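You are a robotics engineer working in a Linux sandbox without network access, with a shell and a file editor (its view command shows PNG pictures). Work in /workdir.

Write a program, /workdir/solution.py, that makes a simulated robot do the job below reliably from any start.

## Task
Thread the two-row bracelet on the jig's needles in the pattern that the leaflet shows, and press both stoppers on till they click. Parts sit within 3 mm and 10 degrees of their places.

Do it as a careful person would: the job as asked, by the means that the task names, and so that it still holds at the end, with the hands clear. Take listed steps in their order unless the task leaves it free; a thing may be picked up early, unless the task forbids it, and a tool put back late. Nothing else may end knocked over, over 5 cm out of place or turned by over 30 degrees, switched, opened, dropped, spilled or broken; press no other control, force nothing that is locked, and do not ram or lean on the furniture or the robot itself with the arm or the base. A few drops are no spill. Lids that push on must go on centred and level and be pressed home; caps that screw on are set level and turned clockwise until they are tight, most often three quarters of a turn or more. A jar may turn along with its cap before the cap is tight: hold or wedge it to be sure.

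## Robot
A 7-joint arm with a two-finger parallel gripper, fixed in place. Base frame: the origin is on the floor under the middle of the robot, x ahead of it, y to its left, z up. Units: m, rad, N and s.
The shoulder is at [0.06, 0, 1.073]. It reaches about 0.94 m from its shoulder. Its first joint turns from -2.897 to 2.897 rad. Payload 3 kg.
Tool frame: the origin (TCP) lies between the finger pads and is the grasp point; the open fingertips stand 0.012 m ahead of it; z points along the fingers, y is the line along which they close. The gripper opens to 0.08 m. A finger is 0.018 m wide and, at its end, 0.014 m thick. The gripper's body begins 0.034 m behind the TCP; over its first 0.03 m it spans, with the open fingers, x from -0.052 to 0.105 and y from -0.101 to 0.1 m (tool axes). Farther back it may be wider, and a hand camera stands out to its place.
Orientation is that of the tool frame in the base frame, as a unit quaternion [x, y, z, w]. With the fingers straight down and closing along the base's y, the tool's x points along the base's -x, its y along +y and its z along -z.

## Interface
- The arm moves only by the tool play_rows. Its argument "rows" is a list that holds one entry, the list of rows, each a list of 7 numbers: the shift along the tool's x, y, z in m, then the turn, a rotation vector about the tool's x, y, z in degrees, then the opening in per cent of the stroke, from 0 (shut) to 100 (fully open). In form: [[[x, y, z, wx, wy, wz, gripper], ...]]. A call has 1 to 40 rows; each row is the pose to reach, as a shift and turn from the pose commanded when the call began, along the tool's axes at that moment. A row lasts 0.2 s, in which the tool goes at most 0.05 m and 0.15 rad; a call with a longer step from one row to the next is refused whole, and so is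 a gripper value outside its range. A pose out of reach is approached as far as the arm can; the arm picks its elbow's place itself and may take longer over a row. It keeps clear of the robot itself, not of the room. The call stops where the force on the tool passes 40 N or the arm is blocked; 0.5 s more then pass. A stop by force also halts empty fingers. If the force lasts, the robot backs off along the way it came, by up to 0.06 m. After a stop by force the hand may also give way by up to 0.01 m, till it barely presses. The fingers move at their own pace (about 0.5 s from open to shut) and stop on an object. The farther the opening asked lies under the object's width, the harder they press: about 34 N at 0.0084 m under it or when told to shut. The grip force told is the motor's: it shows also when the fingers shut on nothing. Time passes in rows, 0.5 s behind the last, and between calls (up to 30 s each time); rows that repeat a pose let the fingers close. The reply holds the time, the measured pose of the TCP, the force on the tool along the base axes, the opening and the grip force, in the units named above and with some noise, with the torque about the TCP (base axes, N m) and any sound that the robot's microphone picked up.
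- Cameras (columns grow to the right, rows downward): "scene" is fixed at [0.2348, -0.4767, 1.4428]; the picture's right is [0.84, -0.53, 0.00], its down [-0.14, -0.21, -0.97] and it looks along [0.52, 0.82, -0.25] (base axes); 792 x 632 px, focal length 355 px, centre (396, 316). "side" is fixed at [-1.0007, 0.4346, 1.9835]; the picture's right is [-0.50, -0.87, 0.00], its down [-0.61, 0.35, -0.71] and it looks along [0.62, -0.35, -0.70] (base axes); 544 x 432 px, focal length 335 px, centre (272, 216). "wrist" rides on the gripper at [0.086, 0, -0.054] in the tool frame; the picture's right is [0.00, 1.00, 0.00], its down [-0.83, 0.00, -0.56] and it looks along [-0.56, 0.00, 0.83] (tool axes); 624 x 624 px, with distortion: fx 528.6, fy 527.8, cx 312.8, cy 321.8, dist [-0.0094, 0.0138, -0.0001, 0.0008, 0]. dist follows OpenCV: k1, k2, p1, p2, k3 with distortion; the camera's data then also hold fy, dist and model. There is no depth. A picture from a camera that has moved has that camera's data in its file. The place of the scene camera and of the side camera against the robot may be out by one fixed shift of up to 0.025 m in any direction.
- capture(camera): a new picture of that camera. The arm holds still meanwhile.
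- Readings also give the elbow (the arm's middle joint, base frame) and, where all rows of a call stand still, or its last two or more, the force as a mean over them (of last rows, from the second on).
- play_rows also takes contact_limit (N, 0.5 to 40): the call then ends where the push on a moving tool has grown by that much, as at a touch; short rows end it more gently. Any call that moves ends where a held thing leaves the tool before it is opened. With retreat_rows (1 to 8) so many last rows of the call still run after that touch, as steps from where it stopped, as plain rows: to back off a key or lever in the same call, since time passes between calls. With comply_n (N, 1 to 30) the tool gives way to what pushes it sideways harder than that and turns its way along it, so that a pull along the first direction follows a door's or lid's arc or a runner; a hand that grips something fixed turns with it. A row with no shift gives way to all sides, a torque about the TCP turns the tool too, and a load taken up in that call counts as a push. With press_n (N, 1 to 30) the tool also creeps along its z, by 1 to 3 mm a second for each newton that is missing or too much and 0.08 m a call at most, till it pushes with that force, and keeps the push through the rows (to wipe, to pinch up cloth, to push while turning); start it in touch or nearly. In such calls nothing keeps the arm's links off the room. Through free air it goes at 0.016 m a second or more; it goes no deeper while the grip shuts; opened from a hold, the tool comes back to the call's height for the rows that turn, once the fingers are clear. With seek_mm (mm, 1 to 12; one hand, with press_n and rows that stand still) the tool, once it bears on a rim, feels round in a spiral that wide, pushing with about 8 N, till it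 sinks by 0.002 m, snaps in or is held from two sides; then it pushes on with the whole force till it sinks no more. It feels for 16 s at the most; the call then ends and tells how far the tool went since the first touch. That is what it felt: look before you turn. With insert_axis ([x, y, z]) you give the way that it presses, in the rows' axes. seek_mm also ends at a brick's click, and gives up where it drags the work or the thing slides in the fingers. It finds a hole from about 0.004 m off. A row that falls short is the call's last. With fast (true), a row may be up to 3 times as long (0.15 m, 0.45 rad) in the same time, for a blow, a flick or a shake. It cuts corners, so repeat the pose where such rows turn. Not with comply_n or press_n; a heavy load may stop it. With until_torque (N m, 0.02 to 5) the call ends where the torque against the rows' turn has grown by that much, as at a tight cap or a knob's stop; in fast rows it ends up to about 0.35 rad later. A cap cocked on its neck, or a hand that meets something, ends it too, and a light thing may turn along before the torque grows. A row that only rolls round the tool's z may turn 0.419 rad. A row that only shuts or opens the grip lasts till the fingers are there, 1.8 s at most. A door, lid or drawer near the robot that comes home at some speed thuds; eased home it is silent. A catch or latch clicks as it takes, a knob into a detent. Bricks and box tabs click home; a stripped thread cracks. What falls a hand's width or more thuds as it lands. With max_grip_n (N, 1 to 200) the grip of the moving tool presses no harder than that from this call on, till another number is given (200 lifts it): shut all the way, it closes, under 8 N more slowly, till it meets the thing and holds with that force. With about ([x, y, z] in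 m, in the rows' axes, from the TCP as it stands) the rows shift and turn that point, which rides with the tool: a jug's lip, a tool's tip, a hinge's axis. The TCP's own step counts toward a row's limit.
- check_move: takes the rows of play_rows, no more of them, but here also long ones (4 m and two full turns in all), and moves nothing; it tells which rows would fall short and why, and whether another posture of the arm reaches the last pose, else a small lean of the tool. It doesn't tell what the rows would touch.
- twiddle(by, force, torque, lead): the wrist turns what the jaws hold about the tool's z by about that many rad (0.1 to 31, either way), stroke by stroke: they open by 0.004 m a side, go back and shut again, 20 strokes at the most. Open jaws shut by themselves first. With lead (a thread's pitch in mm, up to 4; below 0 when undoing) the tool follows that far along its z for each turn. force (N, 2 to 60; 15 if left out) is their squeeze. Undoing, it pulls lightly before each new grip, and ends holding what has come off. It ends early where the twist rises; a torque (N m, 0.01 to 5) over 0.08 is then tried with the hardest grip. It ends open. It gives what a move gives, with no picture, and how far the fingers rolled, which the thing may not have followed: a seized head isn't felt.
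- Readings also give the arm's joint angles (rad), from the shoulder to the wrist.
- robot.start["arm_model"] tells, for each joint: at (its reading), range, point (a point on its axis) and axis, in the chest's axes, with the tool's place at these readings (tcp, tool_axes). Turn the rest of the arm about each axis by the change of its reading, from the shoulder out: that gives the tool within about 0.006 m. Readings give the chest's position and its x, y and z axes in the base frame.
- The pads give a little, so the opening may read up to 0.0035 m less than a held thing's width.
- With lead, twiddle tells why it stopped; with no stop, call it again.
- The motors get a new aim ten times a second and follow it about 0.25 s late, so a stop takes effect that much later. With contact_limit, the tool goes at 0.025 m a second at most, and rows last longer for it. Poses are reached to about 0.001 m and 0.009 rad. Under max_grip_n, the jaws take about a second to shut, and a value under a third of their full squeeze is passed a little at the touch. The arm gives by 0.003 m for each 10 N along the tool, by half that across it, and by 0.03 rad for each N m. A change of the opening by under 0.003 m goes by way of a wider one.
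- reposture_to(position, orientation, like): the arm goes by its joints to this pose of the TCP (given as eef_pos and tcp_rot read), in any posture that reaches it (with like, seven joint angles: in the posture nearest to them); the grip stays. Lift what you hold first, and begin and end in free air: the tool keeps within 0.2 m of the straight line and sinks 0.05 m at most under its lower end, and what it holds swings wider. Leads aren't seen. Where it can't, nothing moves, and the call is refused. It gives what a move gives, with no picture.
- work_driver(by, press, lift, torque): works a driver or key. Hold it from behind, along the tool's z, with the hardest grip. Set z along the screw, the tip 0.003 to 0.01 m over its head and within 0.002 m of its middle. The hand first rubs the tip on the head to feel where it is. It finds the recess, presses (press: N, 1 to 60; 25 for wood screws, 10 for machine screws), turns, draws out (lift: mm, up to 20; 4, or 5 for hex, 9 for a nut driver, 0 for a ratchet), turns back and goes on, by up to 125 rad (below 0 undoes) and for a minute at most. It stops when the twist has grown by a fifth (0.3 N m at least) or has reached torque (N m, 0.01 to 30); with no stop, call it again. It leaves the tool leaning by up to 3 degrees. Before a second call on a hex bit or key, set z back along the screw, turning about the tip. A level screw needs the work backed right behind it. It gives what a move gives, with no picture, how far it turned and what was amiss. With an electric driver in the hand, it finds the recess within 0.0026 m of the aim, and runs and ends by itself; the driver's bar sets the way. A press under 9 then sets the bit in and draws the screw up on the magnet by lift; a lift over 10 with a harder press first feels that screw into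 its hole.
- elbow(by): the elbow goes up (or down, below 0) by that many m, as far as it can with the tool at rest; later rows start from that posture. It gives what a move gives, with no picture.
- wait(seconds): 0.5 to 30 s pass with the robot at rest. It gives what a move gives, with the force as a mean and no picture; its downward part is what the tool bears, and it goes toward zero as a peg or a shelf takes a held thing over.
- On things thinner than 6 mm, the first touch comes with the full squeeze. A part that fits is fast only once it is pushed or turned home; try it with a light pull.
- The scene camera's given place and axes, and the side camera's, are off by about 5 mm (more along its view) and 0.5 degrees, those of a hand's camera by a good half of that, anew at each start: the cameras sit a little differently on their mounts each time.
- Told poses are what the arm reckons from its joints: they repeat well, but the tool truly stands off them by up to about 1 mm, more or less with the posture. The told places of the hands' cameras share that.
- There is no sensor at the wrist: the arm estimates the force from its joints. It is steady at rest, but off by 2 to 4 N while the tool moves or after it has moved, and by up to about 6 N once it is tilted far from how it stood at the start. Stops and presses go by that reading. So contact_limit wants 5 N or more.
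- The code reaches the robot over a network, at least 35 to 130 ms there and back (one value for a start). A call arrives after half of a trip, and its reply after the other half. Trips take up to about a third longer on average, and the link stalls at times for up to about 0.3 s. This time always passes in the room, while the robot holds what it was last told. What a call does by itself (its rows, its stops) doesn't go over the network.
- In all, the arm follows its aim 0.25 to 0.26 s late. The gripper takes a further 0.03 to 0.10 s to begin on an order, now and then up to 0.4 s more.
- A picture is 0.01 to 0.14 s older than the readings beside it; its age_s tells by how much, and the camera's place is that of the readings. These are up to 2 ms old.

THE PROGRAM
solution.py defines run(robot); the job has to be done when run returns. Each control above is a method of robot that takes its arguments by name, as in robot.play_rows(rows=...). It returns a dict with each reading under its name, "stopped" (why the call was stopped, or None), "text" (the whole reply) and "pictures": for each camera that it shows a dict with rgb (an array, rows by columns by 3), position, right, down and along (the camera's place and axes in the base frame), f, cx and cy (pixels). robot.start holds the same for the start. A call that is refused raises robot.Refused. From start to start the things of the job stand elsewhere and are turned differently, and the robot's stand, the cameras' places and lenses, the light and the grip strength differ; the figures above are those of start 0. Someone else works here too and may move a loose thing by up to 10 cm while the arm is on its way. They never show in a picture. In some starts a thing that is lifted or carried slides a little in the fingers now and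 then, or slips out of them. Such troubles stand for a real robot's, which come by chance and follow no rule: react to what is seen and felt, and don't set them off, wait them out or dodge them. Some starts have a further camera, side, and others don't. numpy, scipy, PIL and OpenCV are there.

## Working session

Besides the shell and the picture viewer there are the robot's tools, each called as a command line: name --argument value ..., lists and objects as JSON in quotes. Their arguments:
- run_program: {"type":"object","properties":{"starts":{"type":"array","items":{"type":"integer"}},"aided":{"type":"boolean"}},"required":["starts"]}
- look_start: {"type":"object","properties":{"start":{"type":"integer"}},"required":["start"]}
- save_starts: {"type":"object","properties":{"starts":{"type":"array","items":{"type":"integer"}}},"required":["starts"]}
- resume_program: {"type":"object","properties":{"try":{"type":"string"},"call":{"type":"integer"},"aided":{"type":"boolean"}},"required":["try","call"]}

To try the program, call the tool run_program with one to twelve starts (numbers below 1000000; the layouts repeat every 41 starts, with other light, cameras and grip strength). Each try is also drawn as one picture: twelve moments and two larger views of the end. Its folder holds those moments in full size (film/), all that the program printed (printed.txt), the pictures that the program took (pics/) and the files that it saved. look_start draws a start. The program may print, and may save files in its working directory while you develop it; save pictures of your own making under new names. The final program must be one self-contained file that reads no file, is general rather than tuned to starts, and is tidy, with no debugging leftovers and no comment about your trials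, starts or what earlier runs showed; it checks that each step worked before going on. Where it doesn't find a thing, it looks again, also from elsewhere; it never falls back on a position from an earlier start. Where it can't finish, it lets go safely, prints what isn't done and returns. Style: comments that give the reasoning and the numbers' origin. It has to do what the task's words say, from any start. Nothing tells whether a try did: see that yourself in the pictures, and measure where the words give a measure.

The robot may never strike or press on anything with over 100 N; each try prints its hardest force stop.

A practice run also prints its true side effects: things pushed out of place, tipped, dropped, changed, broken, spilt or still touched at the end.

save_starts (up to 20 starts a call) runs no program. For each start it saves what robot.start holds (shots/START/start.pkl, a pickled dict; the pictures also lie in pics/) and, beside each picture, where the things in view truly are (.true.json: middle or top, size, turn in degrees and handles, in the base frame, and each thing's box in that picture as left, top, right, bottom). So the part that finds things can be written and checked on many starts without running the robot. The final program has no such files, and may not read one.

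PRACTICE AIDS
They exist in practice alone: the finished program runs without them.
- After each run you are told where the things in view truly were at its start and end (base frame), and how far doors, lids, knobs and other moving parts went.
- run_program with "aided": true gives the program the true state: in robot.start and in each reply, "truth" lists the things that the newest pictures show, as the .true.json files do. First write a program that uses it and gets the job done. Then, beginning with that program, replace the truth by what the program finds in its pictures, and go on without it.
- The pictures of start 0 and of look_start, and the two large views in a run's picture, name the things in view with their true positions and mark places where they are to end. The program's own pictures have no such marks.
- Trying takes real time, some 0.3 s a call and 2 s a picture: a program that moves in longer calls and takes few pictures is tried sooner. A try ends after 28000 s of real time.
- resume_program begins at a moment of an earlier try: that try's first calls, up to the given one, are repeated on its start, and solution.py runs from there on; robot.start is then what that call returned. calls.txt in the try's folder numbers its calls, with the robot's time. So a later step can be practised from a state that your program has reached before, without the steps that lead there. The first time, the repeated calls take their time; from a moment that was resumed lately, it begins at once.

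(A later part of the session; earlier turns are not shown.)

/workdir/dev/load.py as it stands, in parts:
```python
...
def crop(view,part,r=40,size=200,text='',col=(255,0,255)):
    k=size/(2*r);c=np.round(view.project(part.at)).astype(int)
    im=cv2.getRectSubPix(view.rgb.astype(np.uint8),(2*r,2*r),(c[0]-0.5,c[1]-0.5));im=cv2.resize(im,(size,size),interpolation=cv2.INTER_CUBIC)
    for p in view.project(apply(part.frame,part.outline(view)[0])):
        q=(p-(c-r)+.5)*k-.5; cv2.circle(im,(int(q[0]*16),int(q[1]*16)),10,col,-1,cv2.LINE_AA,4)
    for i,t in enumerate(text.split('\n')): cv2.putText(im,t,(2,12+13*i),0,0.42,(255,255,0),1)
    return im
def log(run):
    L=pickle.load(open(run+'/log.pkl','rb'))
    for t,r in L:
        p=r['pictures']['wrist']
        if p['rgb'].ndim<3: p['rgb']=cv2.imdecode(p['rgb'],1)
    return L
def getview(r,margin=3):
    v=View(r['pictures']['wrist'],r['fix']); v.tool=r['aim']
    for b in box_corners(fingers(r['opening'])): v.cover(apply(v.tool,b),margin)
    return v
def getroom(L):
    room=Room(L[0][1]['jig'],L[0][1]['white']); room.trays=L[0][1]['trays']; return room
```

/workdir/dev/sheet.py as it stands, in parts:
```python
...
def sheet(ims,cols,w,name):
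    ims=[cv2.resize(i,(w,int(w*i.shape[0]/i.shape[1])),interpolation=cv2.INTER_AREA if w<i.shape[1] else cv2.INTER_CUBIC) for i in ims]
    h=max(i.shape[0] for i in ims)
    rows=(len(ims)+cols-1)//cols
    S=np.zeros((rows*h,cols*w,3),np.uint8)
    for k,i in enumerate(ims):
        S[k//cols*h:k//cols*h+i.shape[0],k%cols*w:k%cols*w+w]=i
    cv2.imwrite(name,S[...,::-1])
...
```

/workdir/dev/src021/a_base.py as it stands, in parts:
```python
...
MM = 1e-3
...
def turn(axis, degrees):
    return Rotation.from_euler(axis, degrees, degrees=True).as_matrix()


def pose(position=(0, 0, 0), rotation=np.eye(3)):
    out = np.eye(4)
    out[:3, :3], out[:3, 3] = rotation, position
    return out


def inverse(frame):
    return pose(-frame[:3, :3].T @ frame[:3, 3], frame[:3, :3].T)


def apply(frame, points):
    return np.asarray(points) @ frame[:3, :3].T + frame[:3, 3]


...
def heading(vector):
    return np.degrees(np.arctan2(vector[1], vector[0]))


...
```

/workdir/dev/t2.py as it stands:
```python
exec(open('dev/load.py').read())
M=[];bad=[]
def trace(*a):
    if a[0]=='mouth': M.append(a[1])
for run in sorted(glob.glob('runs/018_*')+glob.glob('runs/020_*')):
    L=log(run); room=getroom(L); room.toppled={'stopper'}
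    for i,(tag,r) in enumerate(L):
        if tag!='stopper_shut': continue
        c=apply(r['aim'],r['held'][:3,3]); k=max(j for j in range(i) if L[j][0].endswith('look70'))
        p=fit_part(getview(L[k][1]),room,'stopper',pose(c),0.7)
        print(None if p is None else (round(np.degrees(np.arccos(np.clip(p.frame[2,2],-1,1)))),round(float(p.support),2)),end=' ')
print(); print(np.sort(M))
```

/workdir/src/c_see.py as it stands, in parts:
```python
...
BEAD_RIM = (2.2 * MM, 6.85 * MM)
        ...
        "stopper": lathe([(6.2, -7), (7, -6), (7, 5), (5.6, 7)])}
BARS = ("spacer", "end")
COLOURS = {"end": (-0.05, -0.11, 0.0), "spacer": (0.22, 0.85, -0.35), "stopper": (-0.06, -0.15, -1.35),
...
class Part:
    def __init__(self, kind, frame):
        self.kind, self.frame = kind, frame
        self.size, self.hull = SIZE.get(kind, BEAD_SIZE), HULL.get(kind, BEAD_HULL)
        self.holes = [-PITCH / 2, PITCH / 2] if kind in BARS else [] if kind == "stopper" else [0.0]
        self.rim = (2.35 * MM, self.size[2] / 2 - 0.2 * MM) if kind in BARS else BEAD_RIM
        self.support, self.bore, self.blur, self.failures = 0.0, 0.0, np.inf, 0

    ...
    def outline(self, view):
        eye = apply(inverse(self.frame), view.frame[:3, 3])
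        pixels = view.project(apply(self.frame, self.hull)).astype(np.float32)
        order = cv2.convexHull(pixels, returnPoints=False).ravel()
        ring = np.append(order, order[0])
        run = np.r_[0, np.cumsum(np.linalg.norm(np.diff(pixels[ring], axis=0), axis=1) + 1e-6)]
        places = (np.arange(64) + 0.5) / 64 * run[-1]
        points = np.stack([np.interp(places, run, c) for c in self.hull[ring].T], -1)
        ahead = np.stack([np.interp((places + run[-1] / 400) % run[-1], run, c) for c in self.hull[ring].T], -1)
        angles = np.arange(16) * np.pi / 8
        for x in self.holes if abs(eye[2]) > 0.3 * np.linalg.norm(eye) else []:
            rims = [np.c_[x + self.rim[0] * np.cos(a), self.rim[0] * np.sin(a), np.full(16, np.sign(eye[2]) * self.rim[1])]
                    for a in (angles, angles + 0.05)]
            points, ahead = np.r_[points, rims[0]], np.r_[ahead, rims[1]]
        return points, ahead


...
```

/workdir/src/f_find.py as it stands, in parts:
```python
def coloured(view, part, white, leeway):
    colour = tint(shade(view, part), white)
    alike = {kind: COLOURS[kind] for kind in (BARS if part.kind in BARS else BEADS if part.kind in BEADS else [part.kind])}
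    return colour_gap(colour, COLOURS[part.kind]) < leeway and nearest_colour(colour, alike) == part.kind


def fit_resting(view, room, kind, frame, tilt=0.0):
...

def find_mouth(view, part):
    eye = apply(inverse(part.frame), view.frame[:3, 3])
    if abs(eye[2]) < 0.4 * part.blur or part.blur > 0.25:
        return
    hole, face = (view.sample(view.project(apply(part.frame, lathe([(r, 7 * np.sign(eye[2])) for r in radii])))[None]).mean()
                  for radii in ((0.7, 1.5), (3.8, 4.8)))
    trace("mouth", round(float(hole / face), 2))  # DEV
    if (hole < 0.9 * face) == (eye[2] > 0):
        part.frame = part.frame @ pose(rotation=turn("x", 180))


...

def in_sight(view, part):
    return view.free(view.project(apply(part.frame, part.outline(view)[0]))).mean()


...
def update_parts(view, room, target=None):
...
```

View /workdir/dev/a.png

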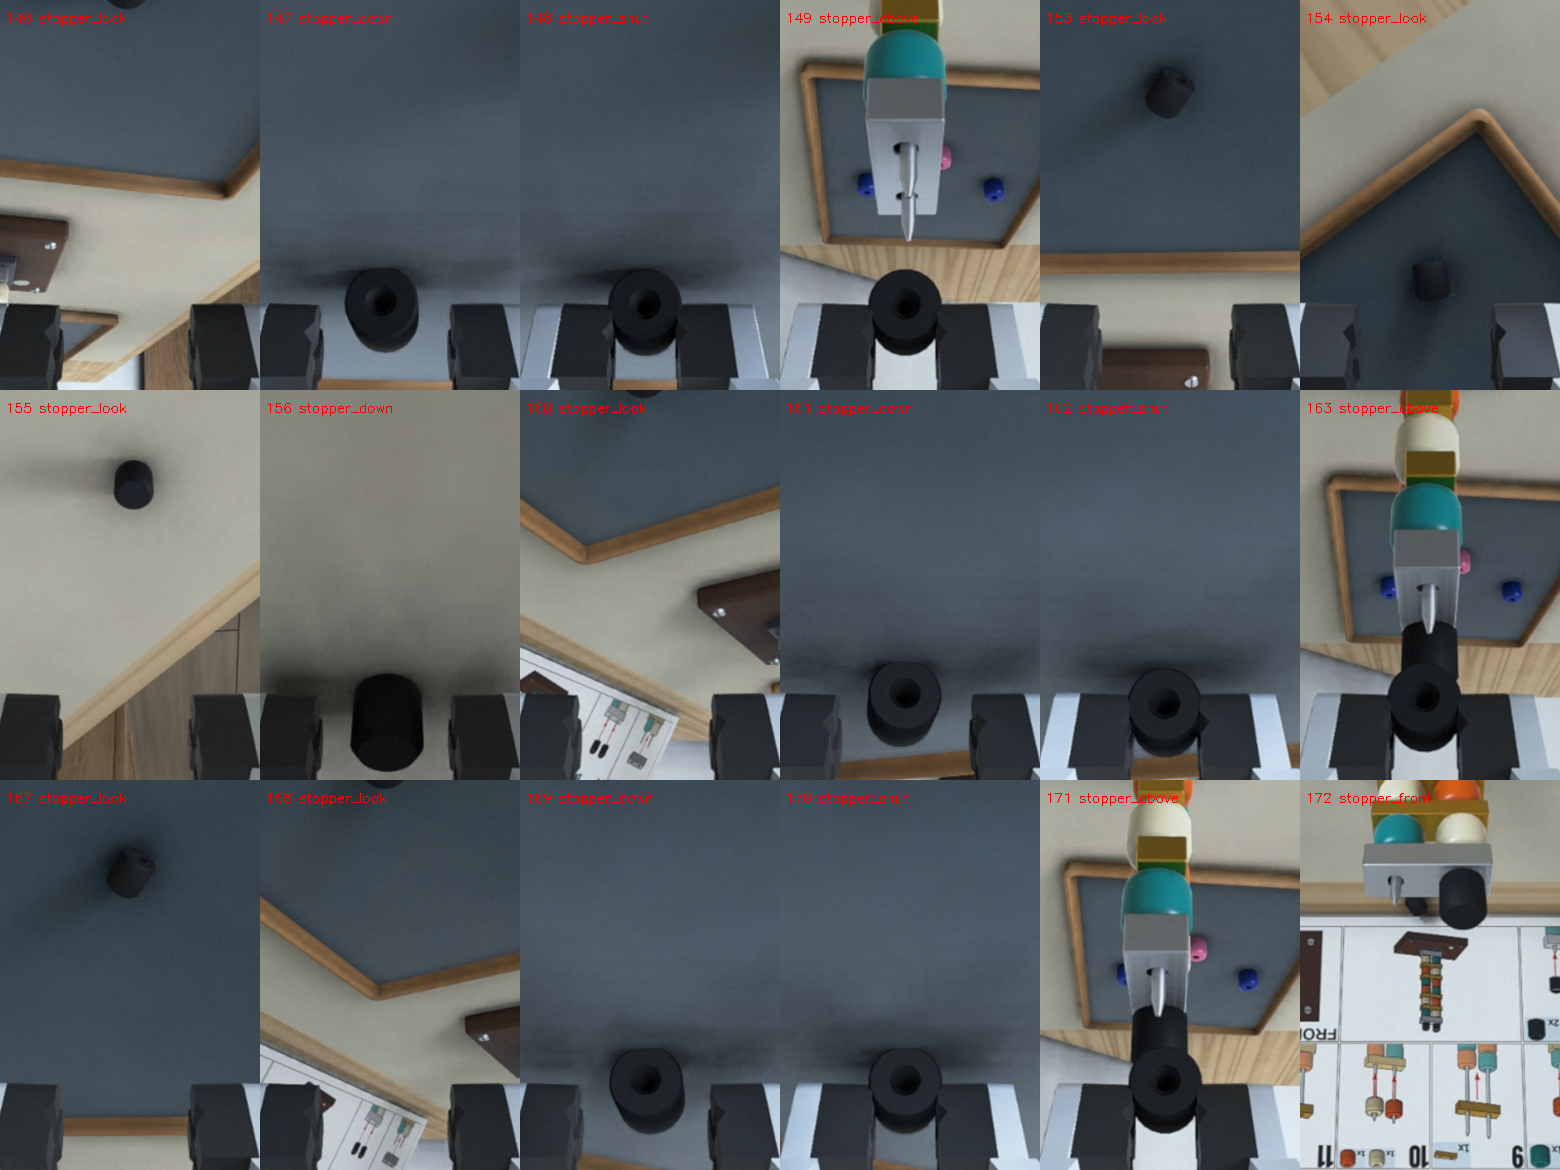

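```bash
cd /workdir && cat > dev/sub.py <<'E'
def sub(path,*pairs):
    s=open('/workdir/src/'+path).read()
    for a,b in pairs:
        if isinstance(a,tuple):
            i=s.index(a[0]); j=s.index(a[1],i); s=s[:i]+b+s[j:]
        else:
            assert a in s,(path,a)
            s=s.replace(a,b)
    open('/workdir/src/'+path,'w').write(s)
E
python - <<'E'
exec(open('/workdir/dev/sub.py').read())
sub('c_see.py',
('''[] if kind == "stopper" else [0.0]
        self.rim = (2.35 * MM, self.size[2] / 2 - 0.2 * MM) if kind in BARS else BEAD_RIM
''','''[0.0]
        self.rim = RIM.get(kind, BEAD_RIM)
'''),
('BARS = ("spacer", "end")','RIM = {"spacer": (2.35 * MM, 3.8 * MM), "end": (2.35 * MM, 4.8 * MM), "stopper": (2.8 * MM, 6.8 * MM)}\nBARS = ("spacer", "end")'),
('''        for x in self.holes if abs(eye[2]) > 0.3 * np.linalg.norm(eye) else []:
''','''        facing = -eye[2] if self.kind == "stopper" else abs(eye[2])
        for x in self.holes if facing > 0.3 * np.linalg.norm(eye) else []:
'''))
sub('f_find.py',
(('def find_mouth(','def in_sight('),'''def merit(part):
    return part.support + 0.3 * (part.bore - 0.4) * (part.bore != 0)


def fit_toppled(view, room, kind, level, last):
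    if kind in BARS:
        turns = [turn("x", roll) for roll in (0, 45, 90, 135)]
    else:
        turns = [np.eye(3)] + [turn("z", way) @ turn("y", 90) for way in range(0, 180, 30)]
        turns += [rotation @ turn("x", 180) for rotation in turns if kind == "stopper"]
    guesses = [(level @ pose(rotation=rotation), tilt, -0.5 * tilt) for rotation in turns for tilt in (0, 0.15)] + [(last, 0, 0.04)]
    fits = [(fit_resting(view, room, kind, frame, tilt), bonus) for frame, tilt, bonus in guesses]
    return max(fits, key=lambda fit: merit(fit[0]) + fit[1])[0]


def fit_part(view, room, kind, frame, leeway):
    level = pose(frame[:3, 3], turn("z", heading(frame[:3, 0])))
    part = fit_resting(view, room, kind, level)
    if kind in room.toppled and not (part.bore > 0.7 and part.support > 0.6):
        part = fit_toppled(view, room, kind, level, frame)
        trace("toppled?", kind, round(part.support, 2), round(part.bore, 2), round(np.degrees(np.arccos(np.clip(part.frame[2, 2], -1, 1)))))  # DEV
    if part.upright:
        sound = part.support > 0.42 and (part.bore > 0.55 or kind == "stopper")
    else:
        sound, leeway = part.support > 0.6, max(leeway, 0.4)
    return part if sound and coloured(view, part, room.white, leeway) else None


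'''))
E
cat > dev/t.py <<'E'
exec(open('dev/load.py').read())
ims=[]
for run,idx in (('runs/016_start13',(13,15,17,19)),('runs/022_start6',(145,146,153,154,155,160,167,168,181,182,183,184,185,186,187)),('runs/022_start5',(143,144,145,146,153,154,155,160,161))):
    L=log(run); room=getroom(L); room.toppled={'stopper'}
    for i in idx:
        tag,r=L[i]; v=getview(r); room.parts=[]; update_parts(v,room)
        for p in room.parts:
            if p.kind!='stopper': continue
            d=p.blur; eye=apply(inverse(p.frame),v.frame[:3,3])
            v2=getview(r); v2.rgb=255*(v2.rgb/255)**0.55
            ims.append(crop(v2,p,int(15*0.528/d),160,f"{run[5:8]}.{run[-1]} {i} d{d*1e3:.0f}\nt{np.degrees(np.arccos(np.clip(p.frame[2,2],-1,1))):.0f} s{p.support:.2f} b{p.bore:.2f}\n{'mouth' if eye[2]<0 else 'top'} {abs(eye[2])/d:.2f}"))
print(len(ims)); sheet(ims[:40],10,160,'dev/a.png')
E
python dev/t.py; python dev/t2.py
```

```text
26
(0, 0.87) (0, 0.7) (0, 0.94) (0, 0.98) (0, 0.89) (0, 0.68) (0, 0.98) (0, 0.98) (0, 0.98) (0, 0.98) (0, 0.99) (0, 0.93) (0, 0.96) (0, 0.68) (0, 0.99) (0, 0.94) (0, 0.94) (0, 0.99) (0, 0.9) (0, 0.67) (0, 0.98) (0, 0.85) 
[]
```

View /workdir/dev/a.png

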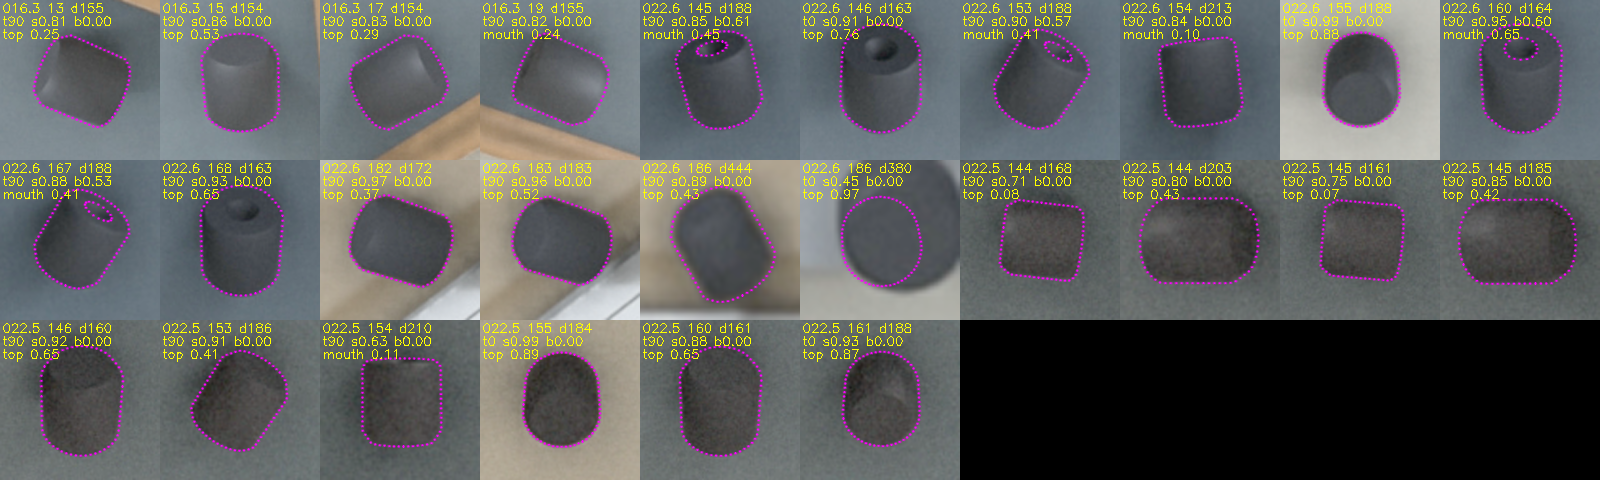

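```bash
cd /workdir && sh dev/mk.sh && wc -l src/*.py solution.py && cat src/a_base.py src/b_arm.py
```

```text
   196 src/a_base.py
   102 src/b_arm.py
   166 src/c_see.py
   143 src/d_room.py
    32 src/e_leaf.py
    89 src/f_find.py
   179 src/g_plan.py
   374 src/h_job.py
  1292 solution.py
  2573 total
from functools import cached_property

import cv2
import numpy as np
from scipy import ndimage
from scipy.optimize import least_squares
from scipy.spatial.transform import Rotation

MM = 1e-3
UP = np.array([0.0, 0.0, 1.0])

TABLE_GUESS = 0.74
PLATE = np.array([80, 120, 14]) * MM
BLOCK = np.array([22, 48, 6]) * MM
MARKS = np.array([[-30, 50, 15.4], [-30, -50, 15.4], [30, 50, 15.4], [30, -50, 15.4], [-18, 34, 14.3]]) * MM
STROKE = 80 * MM


def turn(axis, degrees):
    return Rotation.from_euler(axis, degrees, degrees=True).as_matrix()


def pose(position=(0, 0, 0), rotation=np.eye(3)):
    out = np.eye(4)
    out[:3, :3], out[:3, 3] = rotation, position
    return out


def inverse(frame):
    return pose(-frame[:3, :3].T @ frame[:3, 3], frame[:3, :3].T)


def apply(frame, points):
    return np.asarray(points) @ frame[:3, :3].T + frame[:3, 3]


def small_pose(six):
    return pose(six[:3], Rotation.from_rotvec(six[3:]).as_matrix())


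def hand(yaw, pitch=0.0):
    return turn("z", yaw) @ turn("y", 180 + pitch)


def heading(vector):
    return np.degrees(np.arctan2(vector[1], vector[0]))


def wrap(degrees, period=360):
    return (degrees + period / 2) % period - period / 2


class View:
    def __init__(self, picture, fix=np.eye(4)):
        self.rgb = np.asarray(picture["rgb"], np.float32)
        axes = np.array([picture["right"], picture["down"], picture["along"]], float).T
        self.told = pose(picture["position"], Rotation.from_matrix(axes).as_matrix())
        self.frame = self.told @ fix
        self.lens = np.array([[picture["f"], 0, picture["cx"]],
                              [0, picture.get("fy", picture["f"]), picture["cy"]], [0, 0, 1.0]])
        self.dist = np.array(picture.get("dist", np.zeros(5)), float)
        self.open = np.pad(np.ones(np.subtract(self.rgb.shape[:2], 4), np.float32), 2)

    @cached_property
    def edges(self):
        return edge_field(self.rgb, 1.1, 0.03)

    def cover(self, points, margin):
        local = apply(inverse(self.frame), points)
        if (local[:, 2] > 0.01).any():
            hull = cv2.convexHull(self.pixels(local).astype(np.int32))
            cv2.fillConvexPoly(self.open, hull, 0)
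            cv2.polylines(self.open, [hull], True, 0, 2 * margin + 1)

    def free(self, pixels):
        return self.sample(pixels.reshape(-1, *pixels.shape[-2:]), self.open).reshape(pixels.shape[:-1])

    def pixels(self, local):
        depth = np.maximum(local[..., 2], 1e-3)
        x, y = np.clip(local[..., 0] / depth, -1.5, 1.5), np.clip(local[..., 1] / depth, -1.5, 1.5)
        k1, k2, p1, p2, k3 = self.dist
        r2 = x * x + y * y
        gain = 1 + r2 * (k1 + r2 * (k2 + r2 * k3))
        u = x * gain + 2 * p1 * x * y + p2 * (r2 + 2 * x * x)
        v = y * gain + p1 * (r2 + 2 * y * y) + 2 * p2 * x * y
        return np.stack([u * self.lens[0, 0] + self.lens[0, 2], v * self.lens[1, 1] + self.lens[1, 2]], -1)

    def project(self, points):
        return self.pixels(apply(inverse(self.frame), points))

    def rays(self, pixels):
        flat = cv2.undistortPoints(np.asarray(pixels, float).reshape(-1, 1, 2), self.lens, self.dist)
        return np.c_[flat.reshape(-1, 2), np.ones(len(flat))] @ self.frame[:3, :3].T

    def on_level(self, pixels, height):
        rays, eye = self.rays(pixels), self.frame[:3, 3]
        return eye + rays * ((height - eye[2]) / rays[:, 2:])

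    def sample(self, pixels, image=None):
        image = self.rgb if image is None else image
        grid = np.asarray(pixels, np.float32)
        return cv2.remap(image, grid[..., 0], grid[..., 1], cv2.INTER_LINEAR, borderMode=cv2.BORDER_REPLICATE)

    def inside(self, pixels, border=0):
        rows, columns = self.rgb.shape[:2]
        return ((pixels >= border) & (pixels <= np.array([columns, rows]) - 1 - border)).all(-1)

    def flatten(self, frame, xs, ys):
        grid = np.stack([*np.meshgrid(xs, ys, indexing="ij"), np.zeros((len(xs), len(ys)))], -1)
        pixels = self.project(apply(frame, grid))
        return self.sample(pixels), self.inside(pixels)


def jig_template(yaw, step):
    ticks = np.arange(-78 * MM, 78.1 * MM, step / 2)
    grid = np.stack([*np.meshgrid(ticks, ticks, indexing="ij")], -1) @ turn("z", yaw)[:2, :2]
    image = np.full(grid.shape[:2] + (3,), (185, 175, 150), np.float32)
    image[(abs(grid) < PLATE[:2] / 2).all(-1)] = (85, 55, 42)
    image[(abs(grid) < BLOCK[:2] / 2).all(-1)] = (95, 98, 105)
    for mark, radius in zip(MARKS, (4, 4, 4, 4, 6)):
        image[np.linalg.norm(grid - mark[:2], axis=-1) < radius * MM] = (190, 188, 180)
    return cv2.GaussianBlur(image, (0, 0), 1.5)[::2, ::2]


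def tones(rgb):
    log = np.log(rgb + 8)
    return np.dstack([log.mean(-1), 3 * (log[..., 0] - log[..., 1])]).astype(np.float32)


def mark_pixels(view, jig):
    found = np.full((len(MARKS), 2), np.nan)
    ticks = np.arange(-11 * MM, 11.1 * MM, 0.25 * MM)
    for index, mark in enumerate(MARKS):
        radius = (6 if index == 4 else 4) * MM
        patch, seen = view.flatten(jig @ pose(mark), ticks, ticks)
        blue = patch[..., 2]
        ground = np.percentile(blue, 30)
        disc = (np.hypot(*np.meshgrid(ticks, ticks)) < radius + 2 * MM) * 1.0
        disc_in = (np.hypot(*np.meshgrid(ticks, ticks)) < radius) * 1.0
        kernel = disc_in / disc_in.sum() - (disc - disc_in) / (disc - disc_in).sum()
        score = cv2.filter2D(np.minimum(blue / ground, 2.2), -1, kernel.astype(np.float32), borderType=cv2.BORDER_REPLICATE)
        score[np.hypot(*np.meshgrid(ticks, ticks)) > 6 * MM] = 0
        row, column = np.unravel_index(score.argmax(), score.shape)
        if score.max() < 0.5:
            continue
        near = np.hypot(*np.meshgrid(ticks - ticks[column], ticks - ticks[row])) < radius + 1.5 * MM
        if not seen[near].all():
            continue
        level = (ground + np.percentile(blue[near], 80)) / 2
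        points = cv2.findNonZero(((blue > level) & near).astype(np.uint8))
        moments = cv2.moments(cv2.convexHull(points))
        if not 0.6 < moments["m00"] * (0.25 * MM) ** 2 / (np.pi * radius ** 2) < 1.5:
            continue
        centre = ticks[0] + np.array([moments["m01"], moments["m10"]]) / moments["m00"] * 0.25 * MM
        found[index] = view.project(apply(jig, mark + [*centre, 0]))
    return found


def spot_jig(view, table):
    step = 2 * MM
    middle = view.on_level([[312, 260]], table)[0]
    ticks = np.arange(-0.4, 0.4, step)
    flat, seen = view.flatten(pose([*middle[:2], table + PLATE[2]]), ticks, ticks)
    image = tones(cv2.GaussianBlur(flat, (0, 0), 0.7))
    whole = cv2.erode(seen.astype(np.uint8), np.ones((61, 61), np.uint8))[39:-39, 39:-39]
    yaws = np.arange(0, 360, 5)
    scores = np.array([cv2.matchTemplate(image, tones(jig_template(yaw, step)), cv2.TM_CCOEFF_NORMED) * whole
                       for yaw in yaws])
    top = scores.max(0)
    peaks = np.argwhere((top == ndimage.maximum_filter(top, 25)) & (top > 0.55))
    for row, column in sorted(peaks, key=lambda peak: -top[tuple(peak)])[:4]:
        for yaw in yaws[scores[:, row, column].argmax()] + np.array([0, 180]):
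            jig = pose([middle[0] + ticks[row + 39], middle[1] + ticks[column + 39], table], turn("z", yaw))
            marks = mark_pixels(view, jig)
            if np.isfinite(marks[4, 0]) and np.isfinite(marks[:, 0]).sum() >= 4:
                jig, _, miss = fit_jig([(view, marks)], jig, False)
                if miss < 1.5:
                    return jig
    return None


def fit_jig(sightings, jig, with_camera):
    def unpack(x):
        return jig @ pose(x[:3], turn("z", np.degrees(x[3]))), small_pose(x[4:]) if with_camera else None

    def misses(x):
        frame, fix = unpack(x)
        out = []
        for view, marks in sightings:
            camera = view.told @ fix if with_camera else view.frame
            out.append((view.pixels(apply(inverse(camera) @ frame, MARKS)) - marks)[~np.isnan(marks)])
        prior = [x[4:7] / (4 * MM), x[7:] / 0.008] if with_camera else []
        return np.concatenate(out + [0.4 * np.asarray(p) for p in prior])

    fit = least_squares(misses, np.zeros(10 if with_camera else 4), x_scale=MM, loss="soft_l1", f_scale=0.7)
    return *unpack(fit.x), float(np.sqrt(np.mean(fit.fun ** 2)))


class Arm:
    def __init__(self, robot):
        self.robot, self.reply = robot, robot.start
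        self.fix, self.mounts, self.mount = np.eye(4), [], None
        self.aim, self.jaw, self.clicks = self.measured(), STROKE, 0

    def measured(self):
        return pose(self.reply["eef_pos"], Rotation.from_quat(self.reply["tcp_rot"]).as_matrix())

    def look(self, tag="", margin=10):
        self.reply = self.robot.wait(seconds=0.5)
        got = self.robot.capture(camera="wrist")
        view = View(got["pictures"]["wrist"], self.fix)
        if len(self.mounts) < 20:
            self.mounts.append(inverse(self.measured()) @ view.told)
            mounts = np.array(self.mounts)
            self.mount = pose(mounts[:, :3, 3].mean(0), Rotation.from_matrix(mounts[:, :3, :3]).mean().as_matrix())
        self.aim = view.tool = view.told @ inverse(self.mount)
        for solid in box_corners(fingers(self.reply["opening"])):
            view.cover(apply(view.tool, solid), margin)
        trace("  look", len(LOG), tag)  # DEV
        LOG.append((tag, {**self.reply, **got, "fix": self.fix, "aim": self.aim}))  # DEV
        return view

    def play(self, poses, **options):
        rows = []
        for target in poses:
            step = inverse(self.aim) @ target
            spin = Rotation.from_matrix(step[:3, :3]).as_rotvec(degrees=True)
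            rows.append([*map(float, step[:3, 3]), *map(float, spin), float(100 * self.jaw / STROKE)])
        self.reply = self.robot.play_rows(rows=[rows], **options)
        self.clicks += "snap" in str(self.reply.get("heard"))
        off = inverse(poses[-1]) @ self.measured()  # DEV
        trace("  play", len(rows), (poses[-1][:3, 3] * 1e3).round(1), (off[:3, 3] * 1e3).round(1), self.reply["ft_force"], self.reply["opening"], self.reply["clock"], self.reply.get("heard", ""), self.reply.get("out of reach, approached as far as the arm can", ""), self.reply["stopped"])  # DEV
        done = not self.reply["stopped"] and "out of reach" not in self.reply["text"]
        self.aim = poses[-1] if done else self.measured()
        return done

    def grip(self, jaw):
        self.jaw = min(jaw, STROKE)
        self.play([self.aim])
        return self.reply["opening"]

    def lag(self):
        return np.linalg.norm(self.measured()[:3, 3] - self.aim[:3, 3])

    def raise_elbow(self):
        self.reply = self.robot.elbow(by=0.2)
        trace("ELBOW", self.reply["joint angles"])  # DEV
        self.aim = self.measured()

    def move(self, *targets, stride=0.04, **options):
        path, retries = [], 2
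        for target in targets:
            path += between(path[-1] if path else self.aim, target, stride)
        while path:
            turns = Rotation.from_matrix([self.aim[:3, :3].T @ p[:3, :3] for p in path[:40]]).magnitude()
            count = int(np.argmax(turns > 2.9)) if (turns > 2.9).any() else len(turns)
            if self.play(path[:count], **options):
                path = path[count:]
                if self.lag() > 2 * MM and not options and not self.play([self.aim] * 3):
                    return False
            elif self.reply["stopped"] or not retries:
                return False
            else:
                retries -= 1
                self.raise_elbow()
                nearest = np.argmin([np.linalg.norm((p - self.aim) * [0.1, 0.1, 0.1, 1]) for p in path[:count]])
                path = between(self.aim, path[nearest], stride) + path[nearest + 1:]
        return True

    def untwist(self):
        azimuth = heading(self.aim[:3, 3] - SHOULDER)
        self.raise_elbow()
        try:
            self.reply = self.robot.reposture_to(
                position=self.aim[:3, 3].tolist(), orientation=Rotation.from_matrix(self.aim[:3, :3]).as_quat().tolist(),
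                like=[float(np.radians(azimuth)), 0.1, 0.0, 1.9, 0.0, 1.5, 0.0])
        except self.robot.Refused:
            trace("REFUSED reposture")  # DEV
            return
        trace("REPOSTURE", self.reply["joint angles"])  # DEV
        self.aim = self.measured()


def split_yaw(frame):
    quat = Rotation.from_matrix(frame[:3, :3] @ hand(0).T).as_quat()
    yaw = 2 * np.degrees(np.arctan2(quat[2], quat[3]))
    middle = heading(frame[:3, 3]) + 45
    yaw = middle + wrap(yaw - middle)
    return yaw, Rotation.from_matrix(hand(yaw).T @ frame[:3, :3]).as_rotvec()


def between(start, end, stride):
    (yaw0, lean0), (yaw1, lean1) = split_yaw(start), split_yaw(end)
    angle = np.hypot(np.radians(yaw1 - yaw0), np.linalg.norm(lean1 - lean0))
    count = int(max(1, np.ceil(np.linalg.norm(end[:3, 3] - start[:3, 3]) / stride), np.ceil(angle / 0.125)))
    return [pose(start[:3, 3] + t * (end[:3, 3] - start[:3, 3]),
                 hand(yaw0 + t * (yaw1 - yaw0)) @ Rotation.from_rotvec(lean0 + t * (lean1 - lean0)).as_matrix())
            for t in np.arange(1, count + 1) / count]
```

```bash
cd /workdir && cat src/c_see.py src/d_room.py
```

```text
def lathe(profile):
    angles = np.arange(32) * np.pi / 16
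    return np.array([[r * np.cos(a), r * np.sin(a), z] for r, z in profile for a in angles]) * MM


def corners(size):
    return np.array([[x, y, z] for x in (-0.5, 0.5) for y in (-0.5, 0.5) for z in (-0.5, 0.5)]) * size


BEAD_SIZE = np.array([17, 17, 14.85]) * MM
SIZE = {"spacer": np.array([39, 12, 8]) * MM, "end": np.array([39, 14, 10]) * MM,
        "stopper": np.array([14, 14, 14]) * MM}
BEAD_HULL = lathe([(4.85 + 3.6 * np.cos(a), side * (4.4 + 3.3 * np.sin(a)))
                   for a in np.linspace(0, np.pi / 2, 6) for side in (-1, 1)])
BEAD_RIM = (2.2 * MM, 6.85 * MM)
BEVEL = np.array([0.25, 0.15, 0.5]) * MM
HULL = {"spacer": corners(SIZE["spacer"] - BEVEL), "end": corners(SIZE["end"] - BEVEL),
        "stopper": lathe([(6.2, -7), (7, -6), (7, 5), (5.6, 7)])}
RIM = {"spacer": (2.35 * MM, 3.8 * MM), "end": (2.35 * MM, 4.8 * MM), "stopper": (2.8 * MM, 6.8 * MM)}
BARS = ("spacer", "end")
COLOURS = {"end": (-0.05, -0.11, 0.0), "spacer": (0.22, 0.85, -0.35), "stopper": (-0.06, -0.15, -1.35),
           "cream": (0.02, 0.08, 0.15), "orange": (0.75, 0.71, -0.58), "teal": (-1.09, -0.11, -0.65),
           "blue": (-0.43, -1.01, -0.76), "pink": (0.61, -0.39, -0.1), "plate": (0.21, 0.05, -1.0)}
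BEADS = {"cream", "orange", "teal", "blue", "pink"}
PITCH = 20 * MM
DOUBT = 0.015


class Part:
    def __init__(self, kind, frame):
        self.kind, self.frame = kind, frame
        self.size, self.hull = SIZE.get(kind, BEAD_SIZE), HULL.get(kind, BEAD_HULL)
        self.holes = [-PITCH / 2, PITCH / 2] if kind in BARS else [0.0]
        self.rim = RIM.get(kind, BEAD_RIM)
        self.support, self.bore, self.blur, self.failures = 0.0, 0.0, np.inf, 0

    def copy(self):
        return Part(self.kind, self.frame.copy())

    @property
    def at(self):
        return self.frame[:3, 3]

    @property
    def upright(self):
        return (self.frame[2, 2] if self.kind == "stopper" else abs(self.frame[2, 2])) > 0.999

    @property
    def trusted(self):
        return self.upright and self.failures <= 3

    @property
    def height(self):
        return self.size[2] if abs(self.frame[2, 2]) > 0.999 else np.ptp(self.hull @ self.frame[2, :3])

    def outline(self, view):
        eye = apply(inverse(self.frame), view.frame[:3, 3])
        pixels = view.project(apply(self.frame, self.hull)).astype(np.float32)
        order = cv2.convexHull(pixels, returnPoints=False).ravel()
        ring = np.append(order, order[0])
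        run = np.r_[0, np.cumsum(np.linalg.norm(np.diff(pixels[ring], axis=0), axis=1) + 1e-6)]
        places = (np.arange(64) + 0.5) / 64 * run[-1]
        points = np.stack([np.interp(places, run, c) for c in self.hull[ring].T], -1)
        ahead = np.stack([np.interp((places + run[-1] / 400) % run[-1], run, c) for c in self.hull[ring].T], -1)
        angles = np.arange(16) * np.pi / 8
        facing = -eye[2] if self.kind == "stopper" else abs(eye[2])
        for x in self.holes if facing > 0.3 * np.linalg.norm(eye) else []:
            rims = [np.c_[x + self.rim[0] * np.cos(a), self.rim[0] * np.sin(a), np.full(16, np.sign(eye[2]) * self.rim[1])]
                    for a in (angles, angles + 0.05)]
            points, ahead = np.r_[points, rims[0]], np.r_[ahead, rims[1]]
        return points, ahead


def tint(rgb, white):
    log = np.log((rgb + 4) / (white + 4))
    return np.stack([log[..., 0] - log[..., 1], log[..., 1] - log[..., 2], log.mean(-1)], -1)


def colour_gap(colour, sample):
    return np.linalg.norm((colour - sample) * [1, 1, 0.3])


def nearest_colour(colour, palette):
    return min(palette, key=lambda kind: colour_gap(colour, palette[kind]))


def edge_field(rgb, blur, floor):
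    smooth, level = cv2.GaussianBlur(rgb, (0, 0), blur), 8 * (cv2.GaussianBlur(rgb, (0, 0), 6) + 12)
    du, dv = cv2.Sobel(smooth, -1, 1, 0) / level, cv2.Sobel(smooth, -1, 0, 1) / level
    uu, vv, uv = (du * du).sum(-1), (dv * dv).sum(-1), (du * dv).sum(-1)
    power = uu + vv + floor ** 2
    return np.dstack([(uu - vv) / power, 2 * uv / power, (power / floor ** 2) ** 0.25])


def agreement(view, outline, frames):
    camera = inverse(view.frame) @ frames
    here, ahead = (view.pixels(points @ camera[:, :3, :3].transpose(0, 2, 1) + camera[:, None, :3, 3])
                   for points in outline)
    du, dv = np.moveaxis(ahead - here, -1, 0)
    field = view.sample(here, view.edges)
    along = (field[..., 0] * (dv * dv - du * du) - field[..., 1] * 2 * du * dv) / (du * du + dv * dv + 1e-12)
    return along * view.free(here), field[..., 2]


def settle(view, part, spread, axes=np.eye(3), tries=400, doubt=0.0):
    dice = np.random.default_rng(0)
    spread = np.asarray(spread, float)
    start, used = part.frame, spread > 0
    mean, root = np.zeros(used.sum()), np.eye(used.sum())
    for count in (tries, tries // 2, 100, 100, 100, 100):
        draws = mean + dice.standard_normal((count, len(mean))) @ root.T
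        six = np.zeros((count, 6))
        six[:, used] = draws * spread[used]
        frames = np.tile(start, (count, 1, 1))
        frames[:, :3, 3] += six[:, :3] @ axes.T
        frames[:, :3, :3] = Rotation.from_rotvec(six[:, 3:] @ axes.T).as_matrix() @ start[:3, :3]
        along, strength = agreement(view, part.outline(view), frames)
        best = np.argsort(doubt * (draws ** 2).sum(1) - (along * strength).mean(1))[:12]
        weights = np.linspace(1, 0.1, 12) ** 2
        mean = np.average(draws[best], 0, weights)
        root = np.linalg.cholesky(np.atleast_2d(np.cov(draws[best].T, aweights=weights)) * 1.3 + 1e-6 * np.eye(len(mean)))
        part.frame = frames[best[0]]
    seen = view.free(view.project(apply(part.frame, part.outline(view)[0])))
    along = agreement(view, part.outline(view), part.frame[None])[0][0]
    part.support = along[:64].sum() / max(seen[:64].sum(), 24)
    part.bore = along[64:].mean() if len(along) > 64 else 0.0
    return part


def shade(view, part):
    points, _ = part.outline(view)
    rim = view.project(apply(part.frame, points[:64]))
    middle = rim.mean(0)
    inner = np.stack([middle + (rim - middle) * k for k in (0.5, 0.62, 0.74)])
    colours = view.sample(inner)[view.free(inner) > 0]
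    return np.median(colours, 0) if len(colours) else np.ones(3)


def candidates(view, table_frame):
    middle = apply(inverse(table_frame), view.on_level([[312, 280]], table_frame[2, 3])[0])
    xs, ys = np.arange(-0.215, 0.26, MM), middle[1] + np.arange(-0.26, 0.26, MM)
    flat, _ = view.flatten(table_frame @ pose([0, 0, 9 * MM]), xs, ys)
    field = cv2.GaussianBlur(edge_field(flat, 1.0, 0.04)[..., :2], (0, 0), 1.0)

    def response(points, normals):
        total = 0
        for channel, weights in enumerate((np.cos(2 * normals), np.sin(2 * normals))):
            kernel = np.zeros((49, 49), np.float32)
            np.add.at(kernel, tuple(np.round(points[:, ::-1] + 24).astype(int).T), weights / len(points))
            total = total + cv2.filter2D(field[..., channel], -1, kernel)
        return total

    angles = np.arange(60) * np.pi / 30
    rounds = [response(r * np.c_[np.cos(angles), np.sin(angles)], angles) for r in (7.5, 9.5)]
    sides = np.array([[u, v] for u in range(-18, 19) for v in (-7, 7)] + [[u, v] for u in (-20, 20) for v in np.arange(-5, 5.1, 0.5)])
    facing = np.r_[np.full(74, np.pi / 2), np.zeros(42)]
    slants = np.arange(0, 180, 10)
    bars = [response(sides @ turn("z", a)[:2, :2].T, facing + np.radians(a)) for a in slants]
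    found = []
    for maps, is_bar in ((np.array(rounds), False), (np.array(bars), True)):
        top = maps.max(0)
        for row, column in zip(*np.nonzero((top == ndimage.maximum_filter(top, 13)) & (top > 0.45))):
            found.append((is_bar, xs[row], ys[column], 90 - slants[maps[:, row, column].argmax()] if is_bar else 0, top[row, column]))
    return found


def boxes(*spans):
    spans = np.array(spans, float).reshape(-1, 3, 2) * MM
    return spans.mean(2), (spans[..., 1] - spans[..., 0]) / 2


BODY = boxes([-24, 24, -102, 102, -64, -34], [-33, 33, -104, 104, -105, -64], [-53, -30, -30, 30, -100, -45],
             [62, 96, -20, 20, -80, -43], [30, 106, -20, 20, -100, -58], [-46, 46, -95, 95, -160, -100],
             [-50, 50, -50, 50, -270, -160])
SHOULDER = np.array([0.06, 0.0, 1.073])
WRIST_BACK, WRIST_ASIDE = 0.207, 0.088
WALL, FRONT = 0.615, -0.198
LEAFLET = pose([0.183, 0, 0], turn("y", -60))
TRAY, TRAY_FLOOR = np.array([180, 260]) * MM, 4 * MM
NEEDLE_TIP, STACK_FOOT, STACK_TOP = 171 * MM, 20 * MM, 161 * MM
TRAVEL = 0.215


def fingers(jaw, travel=0.0):
    half = jaw / 2 / MM
    return boxes(*[[-x, x, *sorted((side * (half - travel / MM), side * (half + thick))), back, front]
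                   for side in (-1, 1) for x, thick, back, front in ((9, 14, -10, 12), (11, 27, -36, -10))])


def box_gap(solid, points):
    over = abs(points[..., None, :] - solid[0]) - solid[1]
    return (np.linalg.norm(np.maximum(over, 0), axis=-1) + np.minimum(over.max(-1), 0)).min(-1)


def box_corners(solid):
    return np.array([middle + corners(2 * half) for middle, half in zip(*solid)])


def into(frames, points):
    return (points - frames[:, None, :3, 3]) @ frames[:, :3, :3]


def out_of(frames, points):
    return points @ frames[:, :3, :3].transpose(0, 2, 1) + frames[:, None, :3, 3]


def rectangle(size, height, spacing):
    a, b = size[:2] / 2
    ends = np.array([[a, b], [-a, b], [-a, -b], [a, -b], [a, b]])
    points = np.concatenate([np.linspace(p, q, int(np.linalg.norm(q - p) / spacing) + 2) for p, q in zip(ends, ends[1:])])
    return np.c_[points, np.full(len(points), height)]


def wrist(frames):
    along = frames[:, :3, 2]
    joint = frames[:, :3, 3] - WRIST_BACK * along
    line = joint - SHOULDER
    span = np.linalg.norm(line, axis=1, keepdims=True)
    elbow = SHOULDER + 0.42 * line + np.sqrt(np.maximum(0.327 ** 2 - (0.42 * span) ** 2, 0)) * UP
    aside = joint - elbow
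    aside -= (aside * along).sum(1, keepdims=True) * along
    flat = line * [1, 1, 0]
    aside += 0.3 * flat * ((aside * flat).sum(1, keepdims=True) < 0.03 * span)
    aside -= (aside * along).sum(1, keepdims=True) * along
    aside /= np.linalg.norm(aside, axis=1, keepdims=True)
    return joint - WRIST_ASIDE * aside, aside


def reach_margin(frames):
    centre, aside = wrist(frames)
    span = np.linalg.norm(centre - SHOULDER, axis=1)
    roll = np.degrees(np.arctan2((aside * frames[:, :3, 1]).sum(1), -(aside * frames[:, :3, 0]).sum(1)))
    return np.minimum.reduce([0.716 - span, span - 0.21, (160 - abs(wrap(roll + 45))) * MM])


class Room:
    def __init__(self, jig, white=None):
        self.jig, self.white, self.trays, self.parts = jig, white, [], []
        self.stack, self.toppled = STACK_FOOT, set()

    def local(self, points):
        return apply(inverse(self.jig), points)

    def floor(self, point):
        if (abs(self.local(point)[:2]) < PLATE[:2] / 2).all():
            return self.jig[2, 3] + PLATE[2]
        inside = any((abs(apply(inverse(tray), point)[:2]) < TRAY / 2).all() for tray in self.trays)
        return self.jig[2, 3] + TRAY_FLOOR * inside

    def wall_gap(self, points):
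        local = self.local(points)
        sheet = np.maximum(apply(inverse(LEAFLET), local)[..., 2], abs(local[..., 1]) - 0.215)
        return np.minimum((WALL - local[..., 0] - abs(local[..., 1])) / np.sqrt(2), sheet)

    def hand_wall_gap(self, frames):
        points = np.concatenate([box_corners(BODY).reshape(-1, 3), rectangle(np.array([66, 208]) * MM, -0.05, 0.03)])
        return self.wall_gap(out_of(frames, points)).min(1)

    def obstacles(self, without=None):
        heights = np.arange(STACK_FOOT, NEEDLE_TIP + 4 * MM, 4 * MM)
        needles = np.array([[0, y, z] for y in (-PITCH / 2, PITCH / 2) for z in heights])
        groups = [(apply(self.jig, needles), np.where(needles[:, 2] < self.stack, 12 * MM, 2 * MM)),
                  (apply(self.jig, rectangle(PLATE - 4 * MM, PLATE[2] - 2 * MM, 4 * MM)), 2 * MM),
                  (apply(self.jig, rectangle(PLATE - 4 * MM, PLATE[2] / 2, 4 * MM)), 2 * MM)]
        groups += [(apply(tray, rectangle(TRAY, 5.5 * MM, 4 * MM)), 3.5 * MM) for tray in self.trays]
        for part in self.parts:
            if part is not without and part.kind in BARS:
                groups += [(apply(part.frame, rectangle(part.size, z, 4 * MM)), 0.0) for z in part.size[2] * np.array([-0.5, 0, 0.5])]
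            elif part is not without:
                groups.append((part.at[None], 9 * MM if part.kind != "stopper" else 8.5 * MM))
        return np.concatenate([g[0] for g in groups]), np.concatenate([np.broadcast_to(g[1], len(g[0])) for g in groups])

    def body_gap(self, frames, without=None):
        points, radii = self.obstacles(without)
        lowest = out_of(frames, box_corners(BODY).reshape(-1, 3))[..., 2].min(1) - self.jig[2, 3]
        near = (np.linalg.norm(points[:, :2] - frames[:, :2, 3].mean(0), axis=1) < 0.3) & (points[:, 2] + radii > self.jig[2, 3] + lowest.min() - 0.02)
        gap = np.minimum(self.hand_wall_gap(frames), lowest)
        if near.any():
            gap = np.minimum(gap, (box_gap(BODY, into(frames, points[near])) - radii[near]).min(1))
        centre, aside = wrist(frames)
        axis = np.cross(frames[:, :3, 2], aside)
        for y in (-PITCH / 2, PITCH / 2):
            offset = apply(self.jig, [0, y, NEEDLE_TIP + 4 * MM]) - centre
            slide = np.clip((offset * axis).sum(1, keepdims=True), -0.1, 0.1)
            gap = np.minimum(gap, np.linalg.norm(offset - slide * axis, axis=1) - 0.055)
        return gap


def find_trays(views, jig, white):
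    xs, ys = np.arange(-0.19, 0.18, MM), np.arange(-0.56, 0.56, MM)
    votes, looks = np.zeros((2, len(xs), len(ys)))
    for view in views:
        grid = apply(jig, np.stack([*np.meshgrid(xs, ys, indexing="ij"), np.full(votes.shape, 6 * MM)], -1))
        pixels = view.project(grid)
        rays = grid - view.frame[:3, 3]
        weight = view.free(pixels) * (rays[..., 2] / np.linalg.norm(rays, axis=-1)) ** 40
        votes += weight * (tint(view.sample(pixels), white)[..., :2].sum(-1) < -0.08)
        looks += weight
    felt = (votes > looks / 2) & (WALL - 0.03 - xs[:, None] - abs(ys) > 0)
    labels, count = ndimage.label(ndimage.binary_opening(felt, np.ones((9, 9))))
    trays = []
    for index in range(1, count + 1):
        patch = (labels == index).astype(np.uint8)
        if 0.6 < patch.sum() * MM ** 2 / TRAY.prod() < 1.2:
            (column, row), (width, height), angle = cv2.minAreaRect(cv2.findNonZero(patch))
            trays.append(jig @ pose([xs[0] + row * MM, ys[0] + column * MM, 0], turn("z", -wrap(angle, 90))))
    return trays
```

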